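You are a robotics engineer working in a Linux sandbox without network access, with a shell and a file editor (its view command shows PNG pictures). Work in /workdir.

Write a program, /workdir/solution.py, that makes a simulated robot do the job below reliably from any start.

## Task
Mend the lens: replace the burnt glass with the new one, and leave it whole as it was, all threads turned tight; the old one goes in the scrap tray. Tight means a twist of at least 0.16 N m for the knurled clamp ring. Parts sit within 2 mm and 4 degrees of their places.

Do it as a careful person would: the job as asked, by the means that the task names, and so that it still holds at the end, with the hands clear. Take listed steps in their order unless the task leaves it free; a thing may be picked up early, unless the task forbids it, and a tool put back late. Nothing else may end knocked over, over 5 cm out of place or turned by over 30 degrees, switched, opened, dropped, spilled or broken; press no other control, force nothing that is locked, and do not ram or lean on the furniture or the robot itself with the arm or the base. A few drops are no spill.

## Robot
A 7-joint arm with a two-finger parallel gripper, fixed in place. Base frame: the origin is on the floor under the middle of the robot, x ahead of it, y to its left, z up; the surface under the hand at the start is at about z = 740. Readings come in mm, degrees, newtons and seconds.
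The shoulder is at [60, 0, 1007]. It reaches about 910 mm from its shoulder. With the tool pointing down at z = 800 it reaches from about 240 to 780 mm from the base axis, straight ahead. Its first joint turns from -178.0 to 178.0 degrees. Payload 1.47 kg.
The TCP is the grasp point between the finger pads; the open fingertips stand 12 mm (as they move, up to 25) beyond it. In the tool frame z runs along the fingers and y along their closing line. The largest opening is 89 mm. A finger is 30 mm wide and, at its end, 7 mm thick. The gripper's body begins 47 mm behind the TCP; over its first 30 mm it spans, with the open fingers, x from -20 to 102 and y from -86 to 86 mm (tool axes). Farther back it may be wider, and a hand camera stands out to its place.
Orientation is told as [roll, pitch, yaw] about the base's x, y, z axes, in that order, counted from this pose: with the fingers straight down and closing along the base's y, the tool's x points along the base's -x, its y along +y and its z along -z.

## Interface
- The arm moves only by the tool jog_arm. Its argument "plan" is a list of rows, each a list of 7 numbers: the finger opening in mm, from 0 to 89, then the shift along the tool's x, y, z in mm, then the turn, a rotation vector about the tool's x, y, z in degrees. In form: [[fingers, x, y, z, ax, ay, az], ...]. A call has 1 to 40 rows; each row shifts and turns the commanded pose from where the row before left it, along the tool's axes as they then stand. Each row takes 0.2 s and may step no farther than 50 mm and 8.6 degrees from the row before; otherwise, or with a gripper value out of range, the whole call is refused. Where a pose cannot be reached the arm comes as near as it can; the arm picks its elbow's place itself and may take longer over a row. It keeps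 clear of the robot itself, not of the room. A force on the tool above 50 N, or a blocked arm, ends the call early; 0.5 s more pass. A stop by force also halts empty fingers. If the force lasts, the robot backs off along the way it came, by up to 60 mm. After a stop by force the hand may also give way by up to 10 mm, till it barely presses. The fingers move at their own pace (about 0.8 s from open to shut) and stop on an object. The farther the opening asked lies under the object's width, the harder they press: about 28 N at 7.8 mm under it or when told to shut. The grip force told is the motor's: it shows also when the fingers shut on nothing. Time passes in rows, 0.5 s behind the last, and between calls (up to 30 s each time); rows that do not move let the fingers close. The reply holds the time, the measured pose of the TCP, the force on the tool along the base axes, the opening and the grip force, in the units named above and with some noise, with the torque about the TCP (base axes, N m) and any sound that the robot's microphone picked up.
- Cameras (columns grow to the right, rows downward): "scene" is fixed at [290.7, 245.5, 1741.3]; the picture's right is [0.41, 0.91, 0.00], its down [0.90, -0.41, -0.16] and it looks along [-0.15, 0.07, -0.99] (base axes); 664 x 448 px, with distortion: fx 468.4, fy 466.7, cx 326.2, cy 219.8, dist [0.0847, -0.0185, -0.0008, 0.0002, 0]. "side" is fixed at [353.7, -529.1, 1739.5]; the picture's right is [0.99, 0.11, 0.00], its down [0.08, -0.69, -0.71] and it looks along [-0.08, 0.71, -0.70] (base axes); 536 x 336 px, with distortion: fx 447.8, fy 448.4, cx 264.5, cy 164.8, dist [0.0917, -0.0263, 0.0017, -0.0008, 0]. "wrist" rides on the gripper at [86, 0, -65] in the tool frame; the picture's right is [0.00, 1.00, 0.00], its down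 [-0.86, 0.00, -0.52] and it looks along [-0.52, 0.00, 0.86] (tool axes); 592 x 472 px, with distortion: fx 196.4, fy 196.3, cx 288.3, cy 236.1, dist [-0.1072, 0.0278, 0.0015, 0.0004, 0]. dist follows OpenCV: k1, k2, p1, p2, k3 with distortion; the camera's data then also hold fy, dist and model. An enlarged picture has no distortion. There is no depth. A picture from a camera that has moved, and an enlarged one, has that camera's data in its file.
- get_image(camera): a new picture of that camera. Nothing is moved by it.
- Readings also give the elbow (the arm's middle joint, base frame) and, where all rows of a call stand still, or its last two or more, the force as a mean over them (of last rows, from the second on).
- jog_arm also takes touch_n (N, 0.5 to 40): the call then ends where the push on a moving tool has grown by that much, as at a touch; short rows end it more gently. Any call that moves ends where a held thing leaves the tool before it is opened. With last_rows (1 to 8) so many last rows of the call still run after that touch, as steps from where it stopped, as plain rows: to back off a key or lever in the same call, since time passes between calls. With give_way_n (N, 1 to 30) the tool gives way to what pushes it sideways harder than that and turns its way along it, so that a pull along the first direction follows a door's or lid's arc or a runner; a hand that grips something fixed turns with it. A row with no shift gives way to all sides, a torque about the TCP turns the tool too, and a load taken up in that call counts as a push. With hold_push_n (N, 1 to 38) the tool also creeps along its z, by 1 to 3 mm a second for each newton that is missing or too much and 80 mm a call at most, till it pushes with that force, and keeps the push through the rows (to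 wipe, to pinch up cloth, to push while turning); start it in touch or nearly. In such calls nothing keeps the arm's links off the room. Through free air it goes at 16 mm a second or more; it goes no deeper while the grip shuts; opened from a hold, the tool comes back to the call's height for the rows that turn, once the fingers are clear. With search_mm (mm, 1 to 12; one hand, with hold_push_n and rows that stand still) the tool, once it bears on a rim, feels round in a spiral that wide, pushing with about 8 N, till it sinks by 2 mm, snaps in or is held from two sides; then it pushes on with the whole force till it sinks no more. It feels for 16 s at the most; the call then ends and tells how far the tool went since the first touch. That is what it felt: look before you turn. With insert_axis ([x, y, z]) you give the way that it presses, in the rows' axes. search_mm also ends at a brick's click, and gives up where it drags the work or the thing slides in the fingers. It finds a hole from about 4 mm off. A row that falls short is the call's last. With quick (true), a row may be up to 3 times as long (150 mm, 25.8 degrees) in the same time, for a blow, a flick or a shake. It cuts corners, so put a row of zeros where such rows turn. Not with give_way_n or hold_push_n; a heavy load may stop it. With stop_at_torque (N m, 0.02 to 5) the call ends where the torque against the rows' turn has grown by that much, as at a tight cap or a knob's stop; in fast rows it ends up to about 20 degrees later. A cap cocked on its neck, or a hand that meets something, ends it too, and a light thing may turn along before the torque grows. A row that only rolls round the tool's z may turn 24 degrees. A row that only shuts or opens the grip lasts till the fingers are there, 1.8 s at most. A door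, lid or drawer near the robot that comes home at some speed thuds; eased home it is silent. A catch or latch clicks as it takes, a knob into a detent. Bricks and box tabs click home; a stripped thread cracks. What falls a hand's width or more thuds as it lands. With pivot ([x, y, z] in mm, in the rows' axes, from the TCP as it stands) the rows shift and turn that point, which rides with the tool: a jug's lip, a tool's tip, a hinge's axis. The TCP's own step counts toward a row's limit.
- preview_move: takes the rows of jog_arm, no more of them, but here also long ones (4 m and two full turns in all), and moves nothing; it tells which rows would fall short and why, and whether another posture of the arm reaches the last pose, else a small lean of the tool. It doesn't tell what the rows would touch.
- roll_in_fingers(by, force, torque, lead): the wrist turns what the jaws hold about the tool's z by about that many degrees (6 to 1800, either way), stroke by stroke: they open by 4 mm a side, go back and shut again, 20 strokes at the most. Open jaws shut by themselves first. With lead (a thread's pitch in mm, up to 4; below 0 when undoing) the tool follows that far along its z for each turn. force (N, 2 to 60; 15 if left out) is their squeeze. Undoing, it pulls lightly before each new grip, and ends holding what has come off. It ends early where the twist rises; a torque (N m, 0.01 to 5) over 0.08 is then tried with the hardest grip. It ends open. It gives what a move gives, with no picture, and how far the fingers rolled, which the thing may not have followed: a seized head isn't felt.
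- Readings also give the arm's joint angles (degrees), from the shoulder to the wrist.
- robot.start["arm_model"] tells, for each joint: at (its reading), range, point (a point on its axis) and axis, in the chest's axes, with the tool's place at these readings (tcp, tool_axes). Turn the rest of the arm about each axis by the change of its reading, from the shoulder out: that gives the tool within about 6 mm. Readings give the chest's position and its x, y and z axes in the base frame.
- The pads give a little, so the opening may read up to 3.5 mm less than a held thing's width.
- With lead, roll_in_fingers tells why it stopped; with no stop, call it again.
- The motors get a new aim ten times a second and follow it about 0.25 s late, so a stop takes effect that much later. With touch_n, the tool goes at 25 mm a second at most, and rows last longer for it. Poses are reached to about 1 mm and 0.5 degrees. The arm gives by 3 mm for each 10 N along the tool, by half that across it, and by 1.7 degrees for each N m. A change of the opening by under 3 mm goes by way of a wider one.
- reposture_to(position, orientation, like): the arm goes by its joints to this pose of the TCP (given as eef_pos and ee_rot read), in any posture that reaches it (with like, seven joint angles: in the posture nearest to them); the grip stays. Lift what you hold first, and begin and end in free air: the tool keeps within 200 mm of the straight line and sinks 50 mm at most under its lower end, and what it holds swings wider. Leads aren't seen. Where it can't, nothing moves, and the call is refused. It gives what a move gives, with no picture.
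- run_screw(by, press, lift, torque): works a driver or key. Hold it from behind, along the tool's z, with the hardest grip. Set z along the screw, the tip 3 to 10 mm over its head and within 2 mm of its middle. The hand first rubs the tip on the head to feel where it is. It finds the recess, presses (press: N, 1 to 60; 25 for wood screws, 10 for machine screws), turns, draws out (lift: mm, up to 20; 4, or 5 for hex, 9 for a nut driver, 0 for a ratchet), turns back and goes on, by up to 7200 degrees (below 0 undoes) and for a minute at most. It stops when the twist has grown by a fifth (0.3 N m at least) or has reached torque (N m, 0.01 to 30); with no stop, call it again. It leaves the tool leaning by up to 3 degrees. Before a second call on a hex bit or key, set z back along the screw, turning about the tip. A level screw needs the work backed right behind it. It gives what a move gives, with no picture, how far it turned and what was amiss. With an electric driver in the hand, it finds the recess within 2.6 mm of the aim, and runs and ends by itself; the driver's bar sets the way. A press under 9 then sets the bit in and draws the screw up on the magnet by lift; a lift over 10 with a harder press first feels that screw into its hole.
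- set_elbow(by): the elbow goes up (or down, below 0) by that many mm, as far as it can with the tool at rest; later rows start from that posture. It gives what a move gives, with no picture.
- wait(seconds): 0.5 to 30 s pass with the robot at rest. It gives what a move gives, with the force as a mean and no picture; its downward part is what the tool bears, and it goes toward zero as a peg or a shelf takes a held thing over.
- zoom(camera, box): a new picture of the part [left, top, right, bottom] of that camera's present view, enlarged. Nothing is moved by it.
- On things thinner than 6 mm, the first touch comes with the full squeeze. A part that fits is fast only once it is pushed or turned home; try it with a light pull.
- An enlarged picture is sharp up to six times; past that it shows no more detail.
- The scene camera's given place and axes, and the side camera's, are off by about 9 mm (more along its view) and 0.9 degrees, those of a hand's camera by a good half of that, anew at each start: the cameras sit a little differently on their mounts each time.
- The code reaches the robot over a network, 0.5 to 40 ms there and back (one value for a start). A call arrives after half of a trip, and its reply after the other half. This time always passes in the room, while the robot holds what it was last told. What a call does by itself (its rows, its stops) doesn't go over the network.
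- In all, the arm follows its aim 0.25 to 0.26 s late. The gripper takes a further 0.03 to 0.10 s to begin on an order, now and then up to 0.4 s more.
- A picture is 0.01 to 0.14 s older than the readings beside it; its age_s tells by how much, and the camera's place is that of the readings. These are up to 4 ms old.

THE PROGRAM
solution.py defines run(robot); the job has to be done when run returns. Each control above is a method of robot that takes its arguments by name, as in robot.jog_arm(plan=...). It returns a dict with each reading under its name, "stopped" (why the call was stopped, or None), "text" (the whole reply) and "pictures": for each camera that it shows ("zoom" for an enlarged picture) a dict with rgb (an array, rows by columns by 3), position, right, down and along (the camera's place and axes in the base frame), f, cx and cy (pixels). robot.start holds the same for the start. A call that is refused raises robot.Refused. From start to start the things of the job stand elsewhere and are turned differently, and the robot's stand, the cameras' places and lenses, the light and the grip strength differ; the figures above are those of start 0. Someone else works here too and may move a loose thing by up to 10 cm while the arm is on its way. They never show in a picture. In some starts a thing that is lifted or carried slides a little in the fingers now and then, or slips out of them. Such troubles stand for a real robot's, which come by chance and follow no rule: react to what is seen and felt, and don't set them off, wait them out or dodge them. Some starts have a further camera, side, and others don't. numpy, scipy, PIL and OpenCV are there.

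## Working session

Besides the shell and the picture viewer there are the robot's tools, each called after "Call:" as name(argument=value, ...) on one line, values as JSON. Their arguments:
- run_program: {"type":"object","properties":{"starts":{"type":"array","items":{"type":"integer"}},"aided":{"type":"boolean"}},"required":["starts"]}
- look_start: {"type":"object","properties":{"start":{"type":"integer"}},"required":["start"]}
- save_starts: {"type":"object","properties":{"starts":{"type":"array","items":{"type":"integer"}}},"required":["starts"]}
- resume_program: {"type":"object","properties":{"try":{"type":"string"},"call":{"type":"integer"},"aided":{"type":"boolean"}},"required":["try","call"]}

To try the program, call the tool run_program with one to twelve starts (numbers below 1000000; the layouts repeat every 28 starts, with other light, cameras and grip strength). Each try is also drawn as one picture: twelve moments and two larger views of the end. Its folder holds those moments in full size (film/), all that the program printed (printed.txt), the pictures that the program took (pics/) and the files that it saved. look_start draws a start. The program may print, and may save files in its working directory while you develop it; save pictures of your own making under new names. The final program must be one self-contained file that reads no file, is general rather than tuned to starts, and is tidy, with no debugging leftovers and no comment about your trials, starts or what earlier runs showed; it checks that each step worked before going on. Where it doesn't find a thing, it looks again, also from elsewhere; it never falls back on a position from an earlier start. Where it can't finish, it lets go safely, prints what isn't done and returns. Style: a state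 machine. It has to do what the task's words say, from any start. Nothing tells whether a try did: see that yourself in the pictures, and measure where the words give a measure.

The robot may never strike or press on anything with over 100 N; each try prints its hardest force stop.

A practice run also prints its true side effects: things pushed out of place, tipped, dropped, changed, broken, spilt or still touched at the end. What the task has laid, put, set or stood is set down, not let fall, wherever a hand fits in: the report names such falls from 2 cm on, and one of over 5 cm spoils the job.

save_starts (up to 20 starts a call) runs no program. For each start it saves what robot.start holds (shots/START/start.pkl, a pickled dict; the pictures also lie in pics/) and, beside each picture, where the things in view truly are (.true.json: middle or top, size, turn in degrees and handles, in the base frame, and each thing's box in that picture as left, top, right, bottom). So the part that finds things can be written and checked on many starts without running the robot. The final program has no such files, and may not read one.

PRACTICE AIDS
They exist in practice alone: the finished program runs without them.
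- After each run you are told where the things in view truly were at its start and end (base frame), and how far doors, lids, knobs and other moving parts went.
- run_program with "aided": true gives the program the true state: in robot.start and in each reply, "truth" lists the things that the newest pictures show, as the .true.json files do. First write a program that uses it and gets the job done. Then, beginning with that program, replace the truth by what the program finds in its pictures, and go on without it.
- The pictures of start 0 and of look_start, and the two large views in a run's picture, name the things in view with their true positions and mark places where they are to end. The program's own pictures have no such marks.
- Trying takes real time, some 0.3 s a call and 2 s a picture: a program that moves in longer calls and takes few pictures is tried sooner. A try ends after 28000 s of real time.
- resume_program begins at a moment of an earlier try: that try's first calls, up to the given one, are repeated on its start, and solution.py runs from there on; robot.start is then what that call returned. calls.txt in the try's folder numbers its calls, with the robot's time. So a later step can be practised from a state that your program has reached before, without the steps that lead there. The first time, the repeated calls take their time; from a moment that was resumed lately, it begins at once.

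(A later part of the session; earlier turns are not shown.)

```bash
cd /workdir/mine; sed -n 481,1010p ../solution.py
```

```text
# ---------------------------------------------------------------------------- the arm

POINTING_DOWN = np.diag([-1.0, 1.0, -1.0])
CAMERA_PLACE = np.array([86.3, 0.0, -65.4])
CAMERA_AXES = np.array([[0, 1, 0], [-0.856, 0, -0.517], [-0.517, 0, 0.856]]).T
WIDEST = 89.0
GIVE = 0.3                    # how far the arm gives along the tool for each newton
YAW_RANGE = (-330.0, -25.0)   # the hand's yaw that the last joint allows, from the arm's own heading


def tip_length(opening):
    """How far the fingertips stand beyond the TCP."""
    return np.interp(opening, [0, 30, 46, 60, 70, 89], [24.5, 25.3, 23.8, 21.4, 18.9, 12.5])


@lru_cache(maxsize=None)
def hand_blocks(opening):
    """The hand as blocks of points in the tool frame: fingers, links, body, wrist and camera."""
    gap, tip = opening / 2, tip_length(opening)
    fingers = [((-15, gap, tip - 14), (15, gap + 7.5, tip), 4),
               ((-15, gap, tip - 38), (15, gap + 14, tip - 14), 7),
               ((-19, gap - 3, -47), (19, gap + 28, tip - 38), 10),
               ((-20, gap - 10, -100), (20, gap / 2 + 64, -47), 14)]
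    mirrored = [((low[0], -high[1], low[2]), (high[0], -low[1], high[2]), step) for low, high, step in fingers]
    body = [((-40, -62, -190), (40, 62, -68), 25), ((-75, -75, -320), (75, 75, -190), 45),
            ((60, -20, -110), (104, 20, -47), 15)]
    return [np.stack(np.meshgrid(*(np.linspace(a, b, int((b - a) / step) + 2) for a, b in zip(low, high))),
                     -1).reshape(-1, 3) for low, high, step in fingers + mirrored + body]


def part_points(part, pose):
    """Points all over a part's outside."""
    return np.concatenate([pose.centre + z * pose.axis + r * spokes(pose.axis, 24)
                           for inner, outer, low, high in part.walls for r in (inner, outer) for z in (low, high)])


def hand_axes(yaw, lean=np.eye(3)):
    return turn(yaw * UP) @ lean @ POINTING_DOWN


def grip_pose(part, pose, yaw, angle, bite):
    """The tool pose that holds a part across its width, with the hand at that angle from the part's top.

    The pads meet the part's axis where they stay clear of the bench, both now and when it is set down.
    """
    closing = heading(yaw + 90)
    closing = unit(closing - (closing @ pose.axis) * pose.axis + 1e-9)
    axes = np.stack([np.cross(pose.axis, closing), closing, -pose.axis], 1) @ turn([0, angle, 0])
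    depth, aside, back = (np.interp(abs(angle), (0, 30, 90, 120, 150, 180), values) for values in (
        (bite, bite - 1, part.waist, 4.2, 7, 3.5), (0, -6, 0, 15, 6, 0), (0, 0, 10, 3.5, 0, 0)))
    on_pad = np.array([np.sign(angle) * aside, 0, tip_length(2 * part.radius) - back])
    return pose.centre - depth * pose.axis - axes @ on_pad, axes


class Halt(Exception):
    """The job cannot go on."""


class Blocked(Exception):
    """The arm was stopped on its way."""


class Dropped(Exception):
    """The part in hand has left the fingers."""


class Arm:
    """Moves the hand in the base frame and takes its pictures."""

    def __init__(self, robot):
        self.robot = robot
        model = robot.start["arm_model"]
        joints, tcp = np.array(model["point"]), np.array(model["tcp"])
        self.shoulder = np.array(robot.start["chest position"]) + joints[1]
        self.span = np.linalg.norm(joints[3] - joints[1]) + np.linalg.norm(joints[5] - joints[3])
        self.wrist_back = abs((joints[5] - tcp) @ model["axis"][6])
        self.wrist_aside = np.sqrt(np.sum((joints[5] - tcp) ** 2) - self.wrist_back ** 2)
        self.camera = robot.start["pictures"]["wrist"]
        self.mount = np.zeros(6)
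        self.opening = WIDEST
        self.held = None     # the part in the fingers
        self.hold = None     # its pose in the tool frame
        self.read(robot.start)

    def read(self, reply):
        self.reply = reply
        self.place = np.array(reply["eef_pos"], float)
        self.axes = Rotation.from_euler("xyz", reply["ee_rot"], degrees=True).as_matrix() @ POINTING_DOWN
        self.force = np.array(reply.get("mean force", reply["contact_force"]), float)
        return reply

    def bearing(self, place):
        return np.degrees(np.arctan2(place[1] - self.shoulder[1], place[0] - self.shoulder[0]))

    def split(self, place, axes, near=-180.0):
        """A tool orientation as a yaw, on the turn nearest `near` from the arm's heading, and a lean."""
        level = swing(-axes[:, 2], UP) @ axes
        yaw = np.degrees(np.arctan2(-level[1, 0], -level[0, 0]))
        yaw += 360 * np.round((self.bearing(place) + near - yaw) / 360)
        return yaw, turn(-yaw * UP) @ axes @ POINTING_DOWN

    @property
    def yaw(self):
        joints = self.reply["joint angles"]
        return self.split(self.place, self.axes, -180 - joints[6] - joints[4] * np.cos(np.radians(joints[5])))[0]

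    def yaws(self, place, step=15.0):
        """The yaws that the hand can take at a place, the nearest to its present one first."""
        low, high = self.bearing(place) + np.array(YAW_RANGE)
        yaws = self.yaw + step * np.arange(-int(360 / step), int(360 / step) + 1)
        return sorted(yaws[(yaws >= low) & (yaws <= high)], key=lambda yaw: abs(yaw - self.yaw))

    def can_lean(self, place, axes, most):
        """Whether the hand leans by no more than that, and where it leans far, not towards the robot."""
        lean = angle_between(-axes[:, 2], UP)
        yaw = self.split(place, axes)[0] - self.bearing(place)
        outward = angle_between(unit(axes[:2, 2] + 1e-9), heading(self.bearing(place))[:2])
        return YAW_RANGE[0] - 5 < yaw < YAW_RANGE[1] + 5 and lean < most and (lean < 42 or outward < 110)

    def reaches(self, place, axes):
        """Whether the joints allow a leaning hand to come down to a pose from above."""
        if angle_between(-axes[:, 2], UP) < 20:
            return True
        way = self.line(place + 60 * UP, axes, stride=150, sweep=30) + [(place, axes)]
        return "every row is in reach" in self.robot.preview_move(plan=self.plan(self.rows(way)))["text"]

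    def spare_reach(self, place, axes):
        """By how much the arm is longer than a tool pose needs."""
        along = axes[:, 2]
        inward = self.shoulder - (place - self.wrist_back * along)
        aside = unit(inward - (inward @ along) * along)
        return self.span - 4 - np.linalg.norm(inward - self.wrist_aside * aside)

    def line(self, place, axes, stride=30.0, sweep=8.0):
        """The tool poses on the way to one, never turning through the wrist's stop.

        The hand turns and travels upright, since the wrist may flip over if it does so while it leans.
        """
        corners = [(self.place, self.yaw, self.split(self.place, self.axes)[1]), (place, *self.split(place, axes))]
        if abs(corners[1][1] - self.yaw) > 15 or np.linalg.norm((place - self.place)[:2]) > 90:
            corners[1:1] = [(point, yaw, np.eye(3)) for point, yaw, lean in corners if lean[2, 2] < 0.98]
        poses = []
        for (place0, yaw0, lean0), (place1, yaw1, lean1) in zip(corners, corners[1:]):
            tilt = rotvec_of(lean0.T @ lean1)
            count = int(max(np.linalg.norm(place1 - place0) / stride,
                            (abs(yaw1 - yaw0) + np.linalg.norm(tilt)) / sweep)) + 1
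            poses += [(place0 + s * (place1 - place0), hand_axes(yaw0 + s * (yaw1 - yaw0), lean0 @ turn(s * tilt)))
                      for s in np.arange(1, count + 1) / count]
        return poses

    def rows(self, poses):
        """The shifts and turns that take the tool through those poses."""
        return [np.append(axes.T @ (next_place - place), rotvec_of(axes.T @ next_axes))
                for (place, axes), (next_place, next_axes) in zip([(self.place, self.axes)] + poses, poses)]

    def plan(self, rows):
        return [[float(self.opening), *map(float, row)] for row in rows]

    def jog(self, rows, **options):
        """Runs rows of shift and turn at the present opening. Gives the reason if they were stopped."""
        for first in range(0, len(rows), 40):
            stopped = self.read(self.robot.jog_arm(plan=self.plan(rows[first:first + 40]), **options))["stopped"]
            if self.held is not None and not self.grips(self.held):
                self.held = None
                raise Dropped()
            if stopped:
                return stopped
        return None

    def follow(self, poses, rest=0, **options):
        return self.jog(self.rows(poses) + [np.zeros(6)] * rest, **options)

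    def is_at(self, place, axes):
        return np.linalg.norm(self.place - place) < 8 and angle_between(self.axes[:, 2], axes[:, 2]) < 5

    def untangle(self):
        """Lifts the hand and takes the arm back, by its joints, to the posture that it began in."""
        start = self.robot.start
        self.move(np.append(self.place[:2], start["eef_pos"][2]))
        self.read(self.robot.reposture_to(position=start["eef_pos"], orientation=start["ee_rot"],
                                          like=start["joint angles"]))

    def move(self, place, axes=None, stride=30.0, **options):
        return self.follow(self.line(place, self.axes if axes is None else axes, stride), **options)

    def settle(self, place, axes, within=0.5, tries=6):
        """Moves to a pose and corrects until what lies between the fingertips is that near to its aim."""
        for attempt in range(tries):
            miss = self.place - place + 18 * (self.axes[:, 2] - axes[:, 2])
            if (np.linalg.norm(miss[:2]) < within and abs(miss[2]) < 0.3 + within
                    and angle_between(self.axes[:, 0], axes[:, 0]) < 1):
                break
            self.move(place, axes, stride=10)
            within += 0.02 * attempt

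    def feel(self, shift, force=3.0, stride=1.0):
        """Moves by a shift until the hand meets something. Tells whether it did."""
        count = int(np.linalg.norm(shift) / stride) + 1
        return self.jog([np.append(self.axes.T @ shift / count, np.zeros(3))] * count, touch_n=force) is not None

    def ease(self):
        """Takes a downward push off the tool."""
        self.move(self.place + GIVE * self.force[2] * UP, rest=2)

    def set_opening(self, opening):
        self.held = None
        if opening != self.opening:
            self.opening = opening
            self.jog([np.zeros(6)] * 2)

    def grips(self, part):
        return -4 < self.reply["grip_width"] - 2 * part.radius < 3 and self.reply["grip_force"] > 5

    def close_on(self, part, pose):
        """Shuts the fingers on a part at that pose. Tells whether they hold it."""
        self.opening = 0.0
        self.jog([np.zeros(6)] * 4)
        if self.grips(part):
            self.held = part
            self.note_hold(pose)
        return self.held is not None

    def note_hold(self, pose):
        self.hold = Pose(self.axes.T @ (pose.centre - self.place), self.axes.T @ pose.axis)

    def held_pose(self):
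        return Pose(self.place + self.axes @ self.hold.centre, self.axes @ self.hold.axis)

    def pose_to_hold_at(self, centre, yaw, axis=UP):
        """The tool pose that has the part in hand at that centre and axis."""
        axes = swing(hand_axes(yaw) @ self.hold.axis, axis) @ hand_axes(yaw)
        return centre - axes @ self.hold.centre, axes

    def load_points(self, place, axes):
        return part_points(self.held, Pose(place + axes @ self.hold.centre, axes @ self.hold.axis))

    def anchored(self, data):
        """A hand camera picture, placed by the TCP reading so that both tell of the same frame."""
        axes = np.array([data["right"], data["down"], data["along"]]).T
        return Picture({**data, "position": self.place + axes @ CAMERA_AXES.T @ CAMERA_PLACE}, self.mount)

    def wide(self):
        """A whole picture from the hand, and the mask of what the hand and its load cover in it."""
        picture = self.anchored(self.robot.get_image(camera="wrist")["pictures"]["wrist"])
        blocks = [self.place + block @ self.axes.T for block in hand_blocks(round(self.reply["grip_width"]))[:-1]]
        if self.held is not None:
            blocks.append(self.load_points(self.place, self.axes))
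        mask = np.zeros(picture.rgb.shape[:2], np.uint8)
        for block in blocks:
            ahead = block[(block - picture.place) @ picture.axes[:, 2] > 10]
            if len(ahead) > 2:
                cv2.fillConvexPoly(mask, cv2.convexHull(picture.project(ahead).astype(np.int32)), 255)
        return picture, cv2.dilate(mask, np.ones((9, 9), np.uint8))

    def zoom(self, point, radius):
        """An enlarged picture of what lies within a radius of a point."""
        right, down, along = (self.axes @ CAMERA_AXES).T
        view = self.anchored({**self.camera, "right": right, "down": down, "along": along})
        half = view.size / view.size[1] * max(radius * view.pixels_per_mm(point), view.size[1] / 12)
        half = np.minimum(half, view.size / 2)
        middle = np.clip(view.project(point), half, view.size - half)
        box = [int(value) for value in (*(middle - half), *(middle + half))]
        return self.anchored(self.robot.zoom(camera="wrist", box=box)["pictures"]["zoom"])


# ---------------------------------------------------------------------------- the bench

PLATE_SIZE, PLATE_TOP = (110.0, 110.0), 8.0
PAD_SIZE, PAD_TOP = (80.0, 80.0), 8.0
TRAY_SIZE, TRAY_TOP, TRAY_FLOOR = (130.0, 100.0), 25.0, 4.0
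CARD_LENGTH, CARD_TOP, CARD_DEPTH, CARD_LEAN = 420.0, 265.0, 195.0, 26.0
BARREL = ((46.0, 22.0), (38.0, 56.0), (33.0, 63.0), (27.0, 71.0))   # radius and top of each step
MAP_HALF = 480.0


@dataclass
class Rectangle:
    middle: np.ndarray
    angle: float
    size: tuple

    def local(self, points):
        return (points - self.middle) @ np.stack([heading(self.angle), heading(self.angle + 90)], 1)

    def outside(self, points):
        """How far points lie outside of it, seen from above; below zero within."""
        return (np.abs(self.local(points)) - np.array(self.size) / 2).max(-1)


class Bench:
    """What is known to stand on the bench."""

    def __init__(self, top):
        self.z = top[2] - CLAMP_RING.seat
        self.lens = np.array([top[0], top[1], self.z])
        self.plate = self.card = self.tray = self.pad = None
        self.parts = {part: self.seat(part) for part in (OLD_GLASS, THRUST_RING, CLAMP_RING)}
        self.grid = self.bare = None
        self.spoilt = []     # places where setting a part down did not work out

    def seat(self, part):
        return Pose(self.lens + part.seat * UP, UP)

    def grounded(self, part, pose, eye):
        """A pose that all but rests squarely on the bench, slid along the line of sight until it does."""
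        axis = min((UP, -UP, unit(pose.axis * [1, 1, 0] + 1e-9)), key=lambda axis: angle_between(axis, pose.axis))
        middle = middle_of(part, pose)
        rise = middle[2] - half_height(part, axis) - self.z
        in_tray = self.tray is not None and self.tray.outside(middle) < 0
        if abs(rise) > 4.5 or angle_between(axis, pose.axis) > 3 or in_tray:
            return pose
        middle = middle - rise * (middle - eye) / (middle - eye)[2]
        return Pose(middle + part.height / 2 * axis, axis)

    def view(self, picture, hidden=None, height=0.0):
        return TopView(picture, self.lens, MAP_HALF, self.z + height, hidden=hidden)

    def update(self, picture, hidden):
        """Adds what a wide picture shows of the bare bench and of the large things on it."""
        view = self.view(picture, hidden)
        self.grid = view.points
        self.bare = view.wood if self.bare is None else np.where(view.seen, view.wood, self.bare)
        self.card = self.card or self.spot_card(view)
        view = self.view(picture, hidden, PLATE_TOP)
        if self.plate is None:
            score, _, angle = view.best_rectangle(view.grey, view.wood, PLATE_SIZE, self.lens, 0)
            self.plate = Rectangle(self.lens, angle, PLATE_SIZE) if score > 1.1 else None
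        rubber = view.dark & view.grey
        likeness = view.ring_mean(rubber, 0, 38) * view.ring_mean(view.wood, 58, 66)
        likeness *= self.before_card(view.points) & (np.linalg.norm(view.points - self.lens, axis=-1) > 70)
        for _, near in view.peaks(likeness, 0.3, count=2, apart=60):
            score, middle, angle = view.best_rectangle(rubber, view.wood, PAD_SIZE, near, 16)
            if score > 1.5:
                self.pad = Rectangle(middle, angle, PAD_SIZE)
                break
        self.update_tray(picture, hidden)

    def update_tray(self, picture, hidden):
        """Tells whether a picture shows the tray: it stands where both its foot's level and its rim's are red."""
        foot, rim = (self.view(picture, hidden, height) for height in (1, TRAY_TOP - 1))
        red = foot.red & rim.red
        other = (foot.seen & ~foot.red) | (rim.seen & ~rim.red)
        unknown = 0.5 * ~(red | other)
        for _, near in rim.peaks(rim.ring_mean(red, 0, 60), 0.3, count=1):
            score, middle, angle = rim.best_rectangle(red + unknown, other + unknown, TRAY_SIZE, near, 30)
            if score > 1.5:
                self.tray = Rectangle(middle, angle, TRAY_SIZE)
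                return True
        return False

    def spot_card(self, view):
        """The instruction card's ground plan, from the line where its white foot meets the wood."""
        paper = (view.grey & (view.bright > 0)).astype(np.float32)
        wood = view.wood.astype(np.float32)
        along, behind = np.meshgrid(np.arange(-380, 381, 4.0), np.arange(40, 190, 2.0))
        origin = (self.lens - view.points[0, 0])[:2]
        best = (0.5, None)
        for angle in np.arange(0, 360, 1.5):
            cos, sin, _ = heading(angle)
            offsets = np.stack([behind * cos - along * sin, behind * sin + along * cos], -1)
            cells = (origin + offsets) / view.step
            foot = sample(paper, cells)[3:] * sample(wood, cells)[:-3]
            score = cv2.blur(foot, (int(CARD_LENGTH / 4), 1), borderType=cv2.BORDER_CONSTANT)
            score = score[:-1] + score[1:]
            row, column = np.unravel_index(score.argmax(), score.shape)
            if score[row, column] > best[0]:
                middle = self.lens + np.append(offsets[row + 2, column], 0) + CARD_DEPTH / 2 * heading(angle)
                best = (score[row, column], Rectangle(middle, angle, (CARD_DEPTH, CARD_LENGTH)))
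        return best[1]

    def before_card(self, points):
        """Which points are neither under the card nor in the strip where it shows in pictures."""
        if self.card is None:
            return np.ones(points.shape[:-1], bool)
        behind, aside = np.moveaxis(self.card.local(points), -1, 0)
        behind = behind + CARD_DEPTH / 2
        return (behind < 0) | (np.abs(aside) > CARD_LENGTH / 2 + 0.5 * behind)

    def clearance(self, points, skip=()):
        """The distance of each point from the nearest thing on the bench but the parts to skip."""
        z = points[:, 2] - self.z
        gaps = [z]
        from_lens = np.linalg.norm((points - self.lens)[:, :2], axis=1)
        gaps += [np.maximum(from_lens - radius, z - top) for radius, top in BARREL]
        if self.plate is not None:
            screws = np.linalg.norm(np.abs(self.plate.local(points)) - 44, axis=1) - 5.5
            gaps += [np.maximum(self.plate.outside(points), z - PLATE_TOP), np.maximum(screws, z - PLATE_TOP - 6)]
        if self.pad is not None:
            gaps.append(np.maximum(self.pad.outside(points), z - PAD_TOP))
        if self.tray is not None:
            outside = self.tray.outside(points)
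            gaps += [np.maximum(np.abs(outside + 2) - 5, z - TRAY_TOP), np.maximum(outside, z - TRAY_FLOOR)]
        if self.card is not None:
            behind = self.card.local(points)[:, 0] + CARD_DEPTH / 2
            slope = np.array([np.sin(np.radians(CARD_LEAN)), -np.cos(np.radians(CARD_LEAN))])
            gaps.append(np.max([z * slope[0] + behind * slope[1], self.card.outside(points), z - CARD_TOP], axis=0) - 4)
        for part, pose in self.parts.items():
            if part not in skip:
                along = (points - pose.centre) @ pose.axis
                aside = np.linalg.norm(points - pose.centre - along[:, None] * pose.axis, axis=1)
                gaps.append(np.maximum(aside - part.radius, np.abs(along + part.height / 2) - part.height / 2))
        return np.min(gaps, axis=0)

    def bare_spots(self, part):
        """Places to set a part down: roomy, far from the bench's edge and near the lens. The best first."""
        bare = cv2.morphologyEx(self.bare.astype(np.uint8), cv2.MORPH_CLOSE, np.ones((3, 3), np.uint8))
        bare = cv2.morphologyEx(bare, cv2.MORPH_OPEN, np.ones((5, 5), np.uint8))
        room = 2.0 * cv2.distanceTransform(bare, cv2.DIST_L2, 5)[::5, ::5]
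        points = self.grid[::5, ::5]
        for thing in (self.tray, self.pad, self.card):
            if thing is not None:
                room = np.minimum(room, thing.outside(points))
        for other, pose in self.parts.items():
            if other is not part:
                room = np.minimum(room, np.linalg.norm((points - pose.centre)[..., :2], axis=-1) - other.radius - 15)
        for point in self.spoilt:
            room = np.minimum(room, np.linalg.norm((points - point)[..., :2], axis=-1))
        score = np.minimum(room, 75) - 0.2 * np.linalg.norm(points - self.lens, axis=-1)
        roomy = (room > part.radius + 12) & self.before_card(points)
        spots = []
        for point in points[roomy][np.argsort(-score[roomy])]:
            if all(np.linalg.norm(point - spot) > 19 for spot in spots):
                spots.append(point)
        return spots

    def spot_part(self, part, picture, hidden=None):
        """Places on the bench where a wide picture shows something like that part."""
        view = self.view(picture, hidden, part.height + 2)
        if part is THRUST_RING:
            score = 2 * view.ring_mean(view.green, 0, 24)
        elif part is CLAMP_RING:
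            score = view.ring_mean(view.dark, 0, 30) - view.ring_mean(view.dark, 45, 52)
            if self.pad is not None:
                score[self.pad.outside(view.points) < -15] *= 0.5
        else:
            rim = view.seen * view.greyness * np.clip(view.bright + 0.6, 0, 0.8) / 0.8
            flat = view.ring_mean(rim, 19, 23.5) - 0.6 * (view.ring_mean(rim, 10, 16) + view.ring_mean(rim, 27, 32))
            on_side = view.ring_mean(view.grey, 0, 22) - 3 * view.ring_mean(~view.wood, 42, 50)
            score = np.maximum(2.5 * flat, on_side)
        steep = unit(picture.place - view.points)[..., 2] > 0.45
        score *= steep & self.before_card(view.points) & (view.ring_mean(view.wood, 30, 90) > 0.1)
        return [np.append(point[:2], self.z) for _, point in view.peaks(score, 0.3, apart=40)]


# ---------------------------------------------------------------------------- the job

THREAD_PITCH = 1.6
THREAD_LENGTH = 5.0     # how far the clamp ring stands above its seat where its thread begins
TIGHT = 0.24            # the twist to reach: half as much again as is asked
HOVER = 30.0            # how far the fingertips wait above a grip
FINGER_ROOM = 14.0      # how much wider than a part the fingers open
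GRIP_ANGLES = (0, 10, -10, 20, -20, 30, -30, -45, 60, -60, 75, -75, 90, -90, 120, -120, 135, 150, -150, 165, -165, 180)
LEAST_ROOM = -3.0       # a grip with less room than this is not even tried
MOST_VISITS = 16

# Ways to set a part on the bench: (tilt; how much sooner than the part the fingertips may meet the bench)
WAYS_TO_REST = ((0, 0), (0, 4), (0, 9), (90, 0), (-90, 0), (180, 0))

# Places to look from: (direction from the lens, counted from the arm's heading; distance; height)
VIEWPOINTS = ((180, 100, 285), (90, 40, 190), (270, 40, 190), (135, 190, 200), (225, 190, 200),
              (100, 260, 200), (260, 260, 200), (180, 230, 230))


class Goal(Enum):
    ASIDE = "set aside"
    TRAY = "laid in the scrap tray"
    LENS = "fitted to the lens"


STEPS = ((CLAMP_RING, Goal.ASIDE), (THRUST_RING, Goal.ASIDE), (OLD_GLASS, Goal.TRAY),
         (NEW_GLASS, Goal.LENS), (THRUST_RING, Goal.LENS), (CLAMP_RING, Goal.LENS))
BENEATH = {THRUST_RING: NEW_GLASS, CLAMP_RING: THRUST_RING}


class State(Enum):
    FIND_LENS = auto()
    CALIBRATE = auto()
    SURVEY = auto()
    APPROACH = auto()
    SEARCH = auto()
    GRASP = auto()
    UNSCREW = auto()
    CARRY = auto()
    SET_DOWN = auto()
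    INSERT = auto()
    SCREW_ON = auto()
    CHECK = auto()
    INSPECT = auto()
    DONE = auto()


class Job:
    """The state machine. Each state is the method of the same name, and gives the next state."""

    def __init__(self, robot):
        self.robot = robot
        self.arm = Arm(robot)
        self.bench = None
        self.lens_guess = None
        self.steps = list(STEPS)
        self.views = deque(VIEWPOINTS)
        self.target = None        # the pose that the part in hand is to rest at
        self.bad_grips = []       # the tool axes with which a grip has failed in the present step

    @property
    def part(self):
        return self.steps[0][0]

    @property
    def goal(self):
        return self.steps[0][1]

    def run(self):
        state, visits, fewest_steps = State.FIND_LENS, Counter(), len(self.steps)
        try:
            while state is not State.DONE:
                fewest_steps = min(fewest_steps, len(self.steps))
                visits[state, fewest_steps] += 1
                if visits[state, fewest_steps] > MOST_VISITS:
                    raise Halt(f"too many tries in state {state.name}")
                try:
                    state = getattr(self, state.name.lower())()
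                except Dropped:
                    print(f"The {self.part.name} slipped out of the fingers.")
                    state = self.lost()
                except Blocked:
                    self.arm.move(self.arm.place + 20 * UP, stride=10, touch_n=10.0)
        except (Halt, Dropped, self.robot.Refused) as reason:
            self.give_up(reason)
```

```bash
cd /workdir/mine; sed -n 1011,1560p ../solution.py
```

```text
    # ------------------------------------------------------------------------ moving and looking

    def room(self, place, axes, opening, skip=()):
        """How far the hand at a tool pose is from everything, less a margin that grows from the fingertips up.

        From 0 down to -1 it only lacks that margin; below that it touches.
        """
        points = np.concatenate(hand_blocks(round(opening)))
        margins = np.clip(0.15 * (tip_length(opening) - 14 - points[:, 2]), 0.1, 8)
        gaps = self.bench.clearance(place + points @ axes.T, skip)
        rooms = np.where(gaps > 0, np.maximum(gaps - margins, np.minimum(gaps / margins - 1, 0)), gaps - 1)
        return min(rooms.min(), self.arm.spare_reach(place, axes))

    def headroom(self, place, axes):
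        """By how much a tool pose must be raised for the hand and its load to travel through it."""
        arm, lift = self.arm, 0.0
        points = place + np.concatenate(hand_blocks(round(arm.reply["grip_width"]))) @ axes.T
        if arm.held is not None:
            points = np.concatenate([points, arm.load_points(place, axes)])
        while True:
            lifted = points + lift * UP
            lack = max(9 - self.bench.clearance(lifted).min(), self.bench.z + 42 - lifted[:, 2].min())
            if lack <= 0:
                return lift
            lift += max(lack, 3.0)

    def route(self, place, axes):
        """The way to a tool pose or, where that lies low, to above it; lifted to clear everything."""
        line = [(self.arm.place, self.arm.axes)] + self.arm.line(place, axes, stride=15)
        heights = np.array([pose[0][2] + self.headroom(*pose) for pose in line])
        heights = np.minimum(np.maximum.accumulate(heights), np.maximum.accumulate(heights[::-1])[::-1])
        last = heights[-1]
        heights = maximum_filter1d(heights, 3)
        corners = [(np.append(pose[0][:2], z), pose[1]) for pose, z in zip(line + line[-1:], [*heights, last])]
        poses = []
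        for start, end in zip(line[:1] + corners, corners):
            count = int(np.linalg.norm(end[0] - start[0]) / 20) + 1
            poses += [(start[0] + (end[0] - start[0]) * k / count, end[1]) for k in range(1, count + 1)]
        return poses

    def travel(self, place, axes):
        """Follows the route to a tool pose. If the arm falls short, it tries once more from its first posture."""
        for again in (False, True):
            if again:
                self.arm.untangle()
            poses = self.route(place, axes)
            if self.arm.follow(poses, rest=1):
                raise Blocked()
            if self.arm.is_at(*poses[-1]):
                break

    def look(self, part, reach, *families):
        """The pose of a part that an enlarged picture shows within `reach` of a guess.

        families: sets of guesses, the likeliest first. A later one has to fit clearly better.
        """
        expected, best = middle_of(part, families[0][0]), None
        picture = self.arm.zoom(expected, part.radius + reach + 12)
        unknown = self.bench is None or part not in self.bench.parts
        floor = -np.inf if self.bench is None else self.bench.z - 5.5
        for guesses in families:
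            pose = fit_part(picture, part, guesses, reach)
            strayed = np.linalg.norm(middle_of(part, pose) - expected)
            least = best.support + 0.08 if best else LEAST_SUPPORT if strayed < 4 else SURE_SUPPORT
            if (pose.support > least and strayed < 2 * reach + 15 and foot_of(part, pose)[2] > floor
                    and (part is self.arm.held or looks_like(part, picture, pose, unknown))):
                best = pose
            if best and best.support > CLEAR_SUPPORT:
                break
        return best

    def note(self, part, pose):
        """Enters on the map where a part was seen, if it was. Tells whether it was."""
        arm, bench = self.arm, self.bench
        if pose is None:
            return False
        if part.is_glass and pose.axis @ (UP - 0.3 * heading(arm.bearing(pose.centre))) < 0:
            pose = Pose(pose.centre - part.height * pose.axis, -pose.axis)
        if self.in_lens(part, pose):
            pose = bench.seat(part)
        bench.parts[part] = bench.grounded(part, pose, arm.place + arm.axes @ CAMERA_PLACE)
        return True

    def look_again(self, part):
        """Looks for a part where the map has it, and notes how it lies now. Tells whether it is there."""
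        expected = self.bench.parts[part]
        pose = self.look(part, 8, [expected])
        if pose is None or pose.support < CLEAR_SUPPORT:
            other = self.look(part, 25, [expected], *ways_to_lie(part, foot_of(part, expected)))
            if other and (pose is None or other.support > pose.support + 0.08):
                pose = other
        return self.note(part, pose)

    def viewpoints(self):
        """Takes the hand to one place after another from where the bench is in view."""
        arm, bench = self.arm, self.bench
        for direction, distance, height in tuple(self.views):
            direction += arm.bearing(bench.lens)
            place = bench.lens + distance * heading(direction) + height * UP
            yaw = min(arm.yaws(place, 5), key=lambda yaw: (angle_between(heading(yaw + 180), heading(direction)), -yaw))
            if self.room(place, hand_axes(yaw), WIDEST) > 5:
                self.travel(place, hand_axes(yaw))
                yield

    def see_tray(self):
        """Makes sure of where the tray stands now: from here, or else from all round."""
        if not any(self.bench.update_tray(*self.arm.wide()) for _ in chain([None], self.viewpoints())):
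            raise Halt("the scrap tray was not found")

    def spot(self, part, picture, hidden):
        """Tries the likely places of a wide picture for a loose part. Tells whether it is found."""
        others = [foot_of(other, pose) for other, pose in self.bench.parts.items() if other is not part]
        return any(self.note(part, self.look(part, 18, *ways_to_lie(part, foot)))
                   for foot in self.bench.spot_part(part, picture, hidden)
                   if all(np.linalg.norm(foot - other) > 20 for other in others))

    def in_lens(self, part, pose, rise=0.0):
        """Whether a pose is the part's place in the lens, or at most that far above it."""
        miss = pose.centre - self.bench.seat(part).centre
        return np.linalg.norm(miss[:2]) < 1.3 and -1.8 < miss[2] < 1.8 + rise and pose.tilt < 3.5

    def in_tray(self, pose):
        tray = self.bench.tray
        return tray.outside(pose.centre) < -15 and pose.centre[2] < self.bench.z + TRAY_TOP and pose.tilt < 10

    def is_placed(self):
        """Whether the map has the part of the present step where that step is to leave it."""
        pose = self.bench.parts[self.part]
        if self.goal is Goal.ASIDE:
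            return pose.tilt < 6 and foot_of(self.part, pose)[2] < self.bench.z + 2.5
        return self.in_lens(self.part, pose) if self.goal is Goal.LENS else self.in_tray(pose)

    def next_step(self):
        print(f"The {self.part.name} is {self.goal.value}.")
        self.bad_grips.clear()
        self.steps.pop(0)
        return State.APPROACH if self.steps else State.INSPECT

    def set_aside_first(self):
        self.steps.insert(0, (self.part, Goal.ASIDE))
        return State.CARRY

    def lost(self):
        """A part is missing. Once it is found, what it may have struck in the lens is looked at again."""
        part = self.part
        self.bench.parts.pop(part, None)
        if self.goal is Goal.LENS and part in BENEATH:
            self.steps[:0] = [(part, Goal.ASIDE), (BENEATH[part], Goal.LENS)]
        return State.SEARCH

    # ------------------------------------------------------------------------ getting ready

    def find_lens(self):
        """Aims the hand camera at what looks like the lens, and else scans all round."""
        arm = self.arm
        sightings = [sighting for data in self.robot.start["pictures"].values()
                     for sighting in spot_lens(Picture(data), NOMINAL_BENCH)]
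        guesses = [point for _, point in sorted(sightings, key=lambda sighting: -sighting[0])
                   if 250 < np.linalg.norm((point - arm.shoulder)[:2]) < 760]
        top = NOMINAL_BENCH + CLAMP_RING.seat
        guesses += [np.append((arm.shoulder + 560 * heading(arm.bearing(arm.place) + angle))[:2], top)
                    for angle in (-40, -75, 0, 40)]
        for guess in guesses:
            bearing = arm.bearing(guess)
            arm.move(guess - 100 * heading(bearing) + 200 * UP, hand_axes(bearing - 30))
            for _, point in spot_lens(arm.wide()[0], NOMINAL_BENCH):
                pose = self.look(CLAMP_RING, 25, [Pose(point, UP)])
                if pose is not None and pose.tilt < 10:
                    self.lens_guess = point
                    return State.CALIBRATE
        raise Halt("the lens was not found")

    def calibrate(self):
        """Views the clamp ring from all round and feels its top: that gives the lens's place and the camera's."""
        arm, top = self.arm, self.lens_guess
        bearing = arm.bearing(top)
        pictures, poses = [], []
        for yaw, height in ((-30, 100), (-30, 45), (-110, 45), (-190, 45), (-190, 95), (-270, 45)):
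            arm.move(top + height * UP, hand_axes(bearing + yaw), stride=20, rest=1)
            picture = arm.zoom(top - 10 * UP, 52)
            pose = fit_part(picture, CLAMP_RING, [Pose(top + dz * UP, UP) for dz in (-12, 0, 12)], 20, level=True)
            if pose.support > LEAST_SUPPORT:
                pictures.append(picture)
                poses.append(pose)
        if len(poses) < 4:
            return State.FIND_LENS
        top = np.mean([pose.centre for pose in poses], axis=0)
        gap = 2 * THRUST_RING.radius
        arm.set_opening(gap)
        arm.settle(top + (tip_length(gap) + 14) * UP, arm.axes, within=1)
        felt = np.inf
        for rise in (4, 25):   # twice, since a jolt may pass for a touch
            if not arm.feel((top[2] - 14 + tip_length(gap) - arm.place[2]) * UP):
                raise Halt("the top of the lens was not felt")
            if arm.place[2] - tip_length(gap) < felt - 1.5:
                felt = arm.place[2] - tip_length(gap)
            arm.move(arm.place + rise * UP)
        arm.set_opening(WIDEST)
        mount, pose = solve_mount(pictures, poses, felt)
        if pose.support < LEAST_SUPPORT:
            return State.FIND_LENS
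        arm.mount = mount
        self.bench = Bench(pose.centre)
        return State.SURVEY

    def survey(self):
        """Maps the bench, and makes sure of the tray and the new glass before the lens is opened."""
        bench = self.bench
        for _ in self.viewpoints():
            picture, hidden = self.arm.wide()
            bench.update(picture, hidden)
            if (NEW_GLASS in bench.parts or self.spot(NEW_GLASS, picture, hidden)) and bench.tray is not None:
                return State.APPROACH
        raise Halt(f"the {'scrap tray' if bench.tray is None else NEW_GLASS.name} was not found")

    # ------------------------------------------------------------------------ picking up

    def plan_grip(self, part, pose, angles=GRIP_ANGLES):
        """The room that the best grip on a part leaves the hand, with its tool pose and opening.

        The hand comes as nearly from the part's top as it can, so a part that has fallen over is
        set down a quarter turn nearer to upright each time.
        """
        arm, width = self.arm, 2 * part.radius
        seated = self.in_lens(part, pose, THREAD_LENGTH)
        yaws = arm.yaws(pose.centre)
        if part is CLAMP_RING and seated:
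            yaws = sorted(yaws)[2:]
        bite = part.bite - (1.7 if seated and part is THRUST_RING else 0)   # keeps the pads off the glass below
        options = sorted(product(enumerate(yaws), angles, (FINGER_ROOM, 6), (0,) if seated else (0, 2.5)),
                         key=lambda option: option[0][0] + 2 * abs(option[1]) - 2 * option[2] + 40 * option[3])
        wanted = 0.5 if seated else 3.0 if pose.tilt < 45 else 1.0
        best = (-np.inf, None, None, None)
        for (_, yaw), angle, spare, raised in options:
            place, axes = grip_pose(part, pose, yaw, angle, bite)
            place = place + raised * UP
            if not arm.can_lean(place, axes, 65):
                continue
            above = place - (HOVER + part.bite) * axes[:, 2]
            sight = np.linspace(above + axes @ CAMERA_PLACE, middle_of(part, pose), 12)[:-3]
            room = min(self.room(place, axes, width, [part]), self.room(place, axes, width + spare, [part]),
                       self.room(above, axes, width + spare), self.bench.clearance(sight, [part]).min())
            failures = sum(abs(axes[:, 1] @ bad[:, 1]) > 0.93 and axes[:, 2] @ bad[:, 2] > 0.97
                           for bad in self.bad_grips)
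            room = min(room, wanted) - 0.8 * failures
            if room > best[0] and (room < LEAST_ROOM or arm.reaches(place, axes)):
                best = (room, place, axes, width + spare)
            if best[0] >= wanted:
                break
        return best

    def approach(self):
        """Goes to just above the part and looks at it from there."""
        arm, part = self.arm, self.part
        expected = self.bench.parts[part]
        _, place, axes, opening = self.plan_grip(part, expected)
        if place is None:
            raise Halt(f"the {part.name} lies out of the hand's reach")
        arm.set_opening(opening)
        self.travel(place - (HOVER + part.bite) * axes[:, 2], axes)
        if not self.look_again(part):
            return self.lost()
        pose = self.bench.parts[part]
        if np.linalg.norm(pose.centre - expected.centre) > 6 or angle_between(pose.axis, expected.axis) > 6:
            return State.APPROACH
        return self.next_step() if self.is_placed() and self.steps[0] != STEPS[-1] else State.GRASP

    def search(self):
        """Looks for a part on the bench and on the lens: from here first, then from all round."""
        arm, bench, part = self.arm, self.bench, self.part
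        arm.set_opening(WIDEST)
        arm.move(arm.place + max(0, bench.z + 170 - arm.place[2]) * UP, stride=15)
        on_lens = ways_to_lie(part, foot_of(part, bench.seat(part)) + 2 * UP)
        for _ in chain([None], self.viewpoints()):
            picture, hidden = arm.wide()
            bench.update(picture, hidden)
            if self.spot(part, picture, hidden) or self.note(part, self.look(part, 18, *on_lens)):
                self.views.rotate(3)   # should this sighting mislead, the next search begins elsewhere
                return State.APPROACH
        raise Halt(f"the {part.name} was not found")

    def grasp(self):
        """Takes the part and lifts it, if it comes freely."""
        arm, part = self.arm, self.part
        pose = self.bench.parts[part]
        room, place, axes, opening = self.plan_grip(part, pose)
        if room < LEAST_ROOM:
            raise Halt(f"the fingers cannot get at the {part.name}")
        if angle_between(axes[:, 0], arm.axes[:, 0]) > 10:
            self.travel(place - (HOVER + part.bite) * axes[:, 2], axes)
        if not self.take(part, pose, place, axes, opening):
            self.bad_grips.append(axes)
            return State.APPROACH
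        if self.comes_away():
            return State.CARRY
        if part is CLAMP_RING:
            return State.UNSCREW
        raise Halt(f"the {part.name} is stuck")

    def take(self, part, pose, place, axes, opening):
        """Lowers the fingers round a part and shuts them. Backs off if they do not hold it."""
        arm = self.arm
        arm.set_opening(opening)
        if not any(arm.move(place - back * axes[:, 2], axes, stride=4, touch_n=4.0) for back in (part.bite + 5, 0)):
            arm.settle(place, axes)
            if arm.close_on(part, pose):
                return True
            arm.set_opening(opening)
        arm.move(place - HOVER * axes[:, 2], stride=10)
        return False

    def comes_away(self):
        """Draws the part in hand up and clear with a light pull. If it stays fast, the hand goes back to rest."""
        arm, start = self.arm, self.arm.place
        if arm.feel((arm.held.sunk + 3) * UP, force=7.0):
            arm.move(start, stride=2)
            return False
        self.bench.parts.pop(arm.held, None)
        return True

    # ------------------------------------------------------------------------ the thread

    def twist(self, angle, step, **options):
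        """Turns the clamp ring along its thread; clockwise, to tighten it, for an angle above zero."""
        arm, pivot = self.arm, self.arm.held_pose().centre
        angles = np.linspace(0, angle, int(np.ceil(abs(angle) / step)) + 1)[1:]
        return arm.follow([(pivot + turn(-a * UP) @ (arm.place - pivot) - THREAD_PITCH * a / 360 * UP,
                            turn(-a * UP) @ arm.axes) for a in angles], **options)

    def swing_left(self, tighten):
        """How far the wrist can still turn."""
        yaw = self.arm.yaw - self.arm.bearing(self.arm.place)
        return yaw - YAW_RANGE[0] if tighten else YAW_RANGE[1] - yaw

    def regrip(self, tighten):
        """Lets go of the clamp ring and takes it again with the wrist turned back."""
        arm, width = self.arm, 2 * CLAMP_RING.radius
        pose = Pose(np.append(self.bench.lens[:2], arm.held_pose().centre[2]), UP)
        self.bench.parts[CLAMP_RING] = pose
        arm.set_opening(width + FINGER_ROOM)
        place = pose.centre + (tip_length(width) - CLAMP_RING.bite) * UP
        axes = hand_axes(arm.bearing(place) + (YAW_RANGE[1] - 25 if tighten else YAW_RANGE[0] + 25))
        arm.settle(place, axes)
        if not arm.close_on(CLAMP_RING, pose):
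            raise Dropped()

    def unscrew(self):
        """Turns the clamp ring back, stroke by stroke, until it comes off."""
        for _ in range(9):
            if self.swing_left(tighten=False) < 120:
                self.regrip(tighten=False)
            self.twist(-10, 2.0)
            if self.twist(25 - self.swing_left(tighten=False), 7.0):
                raise Halt("the clamp ring does not turn")
            if self.comes_away():
                return State.CARRY
        raise Halt("the clamp ring does not come off")

    def twist_felt(self):
        """The steady twist on the ring in hand."""
        return np.mean([self.arm.read(self.robot.wait(seconds=0.5))["moment"][2] for _ in range(5)])

    def screw_on(self):
        """Turns the clamp ring down stroke by stroke, and then in small steps until it is tight."""
        arm = self.arm
        for _ in range(8):
            if self.swing_left(tighten=True) < 100:
                self.regrip(tighten=True)
            arm.move(arm.place - 1.0 * UP)
            if self.twist(min(self.swing_left(tighten=True) - 55, 200), 5.0, stop_at_torque=0.1):
                break
        else:
            return State.CARRY if self.comes_away() else State.SCREW_ON
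        for _ in range(16):
            twist = self.twist_felt()
            if twist >= TIGHT:
                print(f"The clamp ring is tight at {twist:.2f} N m.")
                self.let_go(arm.held_pose())
                return State.CHECK
            self.twist(np.clip(80 * (TIGHT - twist), 2, 6), 2.0)
        return State.SCREW_ON

    # ------------------------------------------------------------------------ putting down

    def releases(self):
        """The poses that the part in hand may rest at, each with a yaw of the hand. The best come first."""
        arm, bench, part = self.arm, self.bench, self.part
        if self.goal is Goal.LENS:
            target = Pose(bench.seat(part).centre + THREAD_LENGTH * (part is CLAMP_RING) * UP, UP)
            yaws = arm.yaws(target.centre)
            yield from ((target, yaw) for yaw in (sorted(yaws)[-2::-1] if part is CLAMP_RING else yaws))
        elif self.goal is Goal.TRAY:
            tray, sideways = bench.tray, heading(arm.bearing(bench.tray.middle) + 90)
            shifts = sorted(product((0, -14, 14, -28, 28), (0, -14, 14)), key=np.linalg.norm)
            for lean, (along, aside) in product((0, 8, 16), shifts):
                foot = tray.middle + along * heading(tray.angle) + aside * heading(tray.angle + 90)
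                target = resting(part, np.append(foot[:2], bench.z + TRAY_FLOOR), turn(-lean * sideways) @ UP)
                yaws = sorted(arm.yaws(foot), key=lambda yaw: abs(heading(yaw) @ heading(tray.angle)) > 0.5)
                yield from ((target, yaw) for yaw in yaws)
        else:
            feet = [foot for foot in bench.bare_spots(part) if arm.spare_reach(foot + 70 * UP, POINTING_DOWN) > 0]
            for (tilt, raised), foot in product(WAYS_TO_REST, feet[:50]):
                for yaw in arm.yaws(foot):
                    axis = turn(tilt * heading(yaw + 90)) @ UP
                    if -36 < angle_about(hand_axes(yaw) @ arm.hold.axis, axis, heading(yaw + 90)) < 64:
                        yield resting(part, foot + raised * UP, axis), yaw

    def plan_release(self):
        """The best target that leaves the hand room to let go, with the hand's yaw there.

        A part that cannot be set down upright yet goes where the next quarter turn has room.
        """
        arm, part, width = self.arm, self.part, 2 * self.part.radius
        wanted, slack, most_lean = (0.0, 1.0, 15) if self.goal is Goal.LENS else (1.5, 0.0, 65)
        for target, yaw in self.releases():
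            place, axes = arm.pose_to_hold_at(target.centre, yaw, target.axis)
            if (arm.can_lean(place, axes, most_lean)
                    and all(self.room(place + lift * UP, axes, opening) >= wanted
                            for lift, opening in ((slack, width + FINGER_ROOM), (slack, width), (40, width)))
                    and arm.reaches(place, axes)
                    and (target.tilt < 45 or self.plan_grip(part, target, [63 - round(target.tilt)])[0] >= 1)):
                return target, yaw
        return None, None

    def measure_hold(self):
        """Sees how the part sits in the fingers. Tells whether the picture showed it."""
        arm = self.arm
        expected = arm.held_pose()
        guesses = [Pose(expected.centre + depth * arm.axes[:, 2], turn(pitch * arm.axes[:, 1]) @ expected.axis)
                   for depth in (0, 6, -4) for pitch in (0, 10, -10)]
        pose = self.look(arm.held, 10, guesses)
        if pose is None or abs((pose.centre - arm.place) @ arm.axes[:, 1]) > 3:
            return False
        arm.note_hold(pose)
        return True

    def go_to_target(self):
        """Takes the part in hand to above the best place for it. Tells whether there is one."""
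        self.target, yaw = self.plan_release()
        if self.target is not None:
            above = self.target.centre + (self.part.sunk + 16) * UP
            self.travel(*self.arm.pose_to_hold_at(above, yaw, self.target.axis))
        return self.target is not None

    def carry(self):
        """Takes the part to above its target and sees how it is held. It goes into the lens only if held well."""
        arm = self.arm
        if self.goal is Goal.ASIDE:
            self.travel(arm.place, arm.axes)
            self.bench.update(*arm.wide())
        if self.goal is Goal.TRAY and self.go_to_target():
            self.see_tray()
        if not self.go_to_target():
            if self.goal is Goal.ASIDE:
                raise Halt(f"there is no room to set the {self.part.name} down")
            return self.set_aside_first()
        measured = self.measure_hold()
        if self.goal is not Goal.LENS:
            return State.SET_DOWN
        return State.INSERT if measured and self.go_to_target() else self.set_aside_first()

    def excess(self):
        """How far the part in hand stands above its target."""
        return self.arm.held_pose().centre[2] - self.target.centre[2]

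    def let_go(self, pose):
        """Opens the fingers round a part that rests at that pose, and draws the hand back."""
        arm, part = self.arm, self.arm.held
        arm.set_opening(2 * part.radius + FINGER_ROOM)
        self.bench.parts[part] = pose
        arm.move(arm.place - (HOVER + part.bite) * arm.axes[:, 2], stride=8, rest=1)

    def set_down(self):
        """Lowers the part until it rests on the bench or in the tray."""
        arm = self.arm
        place, axes = arm.pose_to_hold_at(self.target.centre + 5 * UP, arm.yaw, self.target.axis)
        arm.move(np.append(place[:2], arm.place[2]), axes, stride=10)
        if not arm.move(place, axes, stride=3, touch_n=4.0) and arm.feel(-18 * UP):
            self.let_go(arm.held_pose())
            return State.CHECK
        self.bench.spoilt.append(self.target.centre)
        return State.CARRY

    def insert(self):
        """Lowers the part into the lens. If it lands on a rim, it feels for the opening.

        A part that does not seem to be home is taken out for a new try, if a light pull shows it to be free.
        """
        arm, part = self.arm, self.part
        entry = part.sunk - THREAD_LENGTH * (part is CLAMP_RING) + 2.5
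        arm.settle(*arm.pose_to_hold_at(self.target.centre + entry * UP, arm.yaw))
        touched = arm.feel(-(entry + 5) * UP, force=4.0)
        if touched and 1.5 < self.excess() < 7:
            arm.jog([np.zeros(6)] * 3, hold_push_n=8.0, search_mm=2.5)
        if not touched or self.excess() > 1.5:
            arm.ease()
            if self.comes_away():
                return State.CARRY
        if part is CLAMP_RING:
            return State.SCREW_ON
        centred = np.append(self.target.centre[:2], arm.held_pose().centre[2] + 0.4)
        arm.settle(*arm.pose_to_hold_at(centred, arm.yaw), within=0.3, tries=10)
        self.let_go(arm.held_pose())
        return State.CHECK

    def check(self):
        """Looks whether the part has ended where it should; if not, it is taken up again."""
        if not self.look_again(self.part):
            return self.lost()
        if self.is_placed():
            return self.next_step()
        self.bench.spoilt.append(self.target.centre)
        return State.APPROACH

    # ------------------------------------------------------------------------ ending

    def inspect(self):
        """Takes the hand clear, and sees that the burnt glass still lies in the tray."""
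        arm, bench = self.arm, self.bench
        arm.set_opening(WIDEST)
        scrap = bench.parts[OLD_GLASS]
        bearing = arm.bearing(scrap.centre)
        self.travel(scrap.centre - 70 * heading(bearing) + 150 * UP, hand_axes(bearing - 40))
        self.see_tray()
        if not self.look_again(OLD_GLASS) or not self.in_tray(bench.parts[OLD_GLASS]):
            self.steps.append((OLD_GLASS, Goal.TRAY))
            return self.lost()
        print("The lens is mended.")
        return State.DONE

    def give_up(self, reason):
        """Sets down what is held, takes the hand clear and tells what is left to do."""
        arm, left = self.arm, [step for step in STEPS if step in self.steps and step[1] is not Goal.ASIDE]
        with suppress(Halt, Blocked, Dropped, self.robot.Refused):
            if arm.held is not None and arm.held not in self.bench.parts:
                self.steps.insert(0, (arm.held, Goal.ASIDE))
                self.carry()
        with suppress(Dropped, self.robot.Refused):
            if arm.held is not None:
                arm.feel((self.bench.z - arm.held_pose().centre[2]) * UP, stride=2)
                self.let_go(arm.held_pose())
        with suppress(self.robot.Refused):
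            arm.move(arm.place + 60 * UP, stride=10)
        print(f"Stopped: {reason}.")
        for part, goal in left:
            print(f"Not done: the {part.name} is still to be {goal.value}.")


def run(robot):
    Job(robot).run()
```

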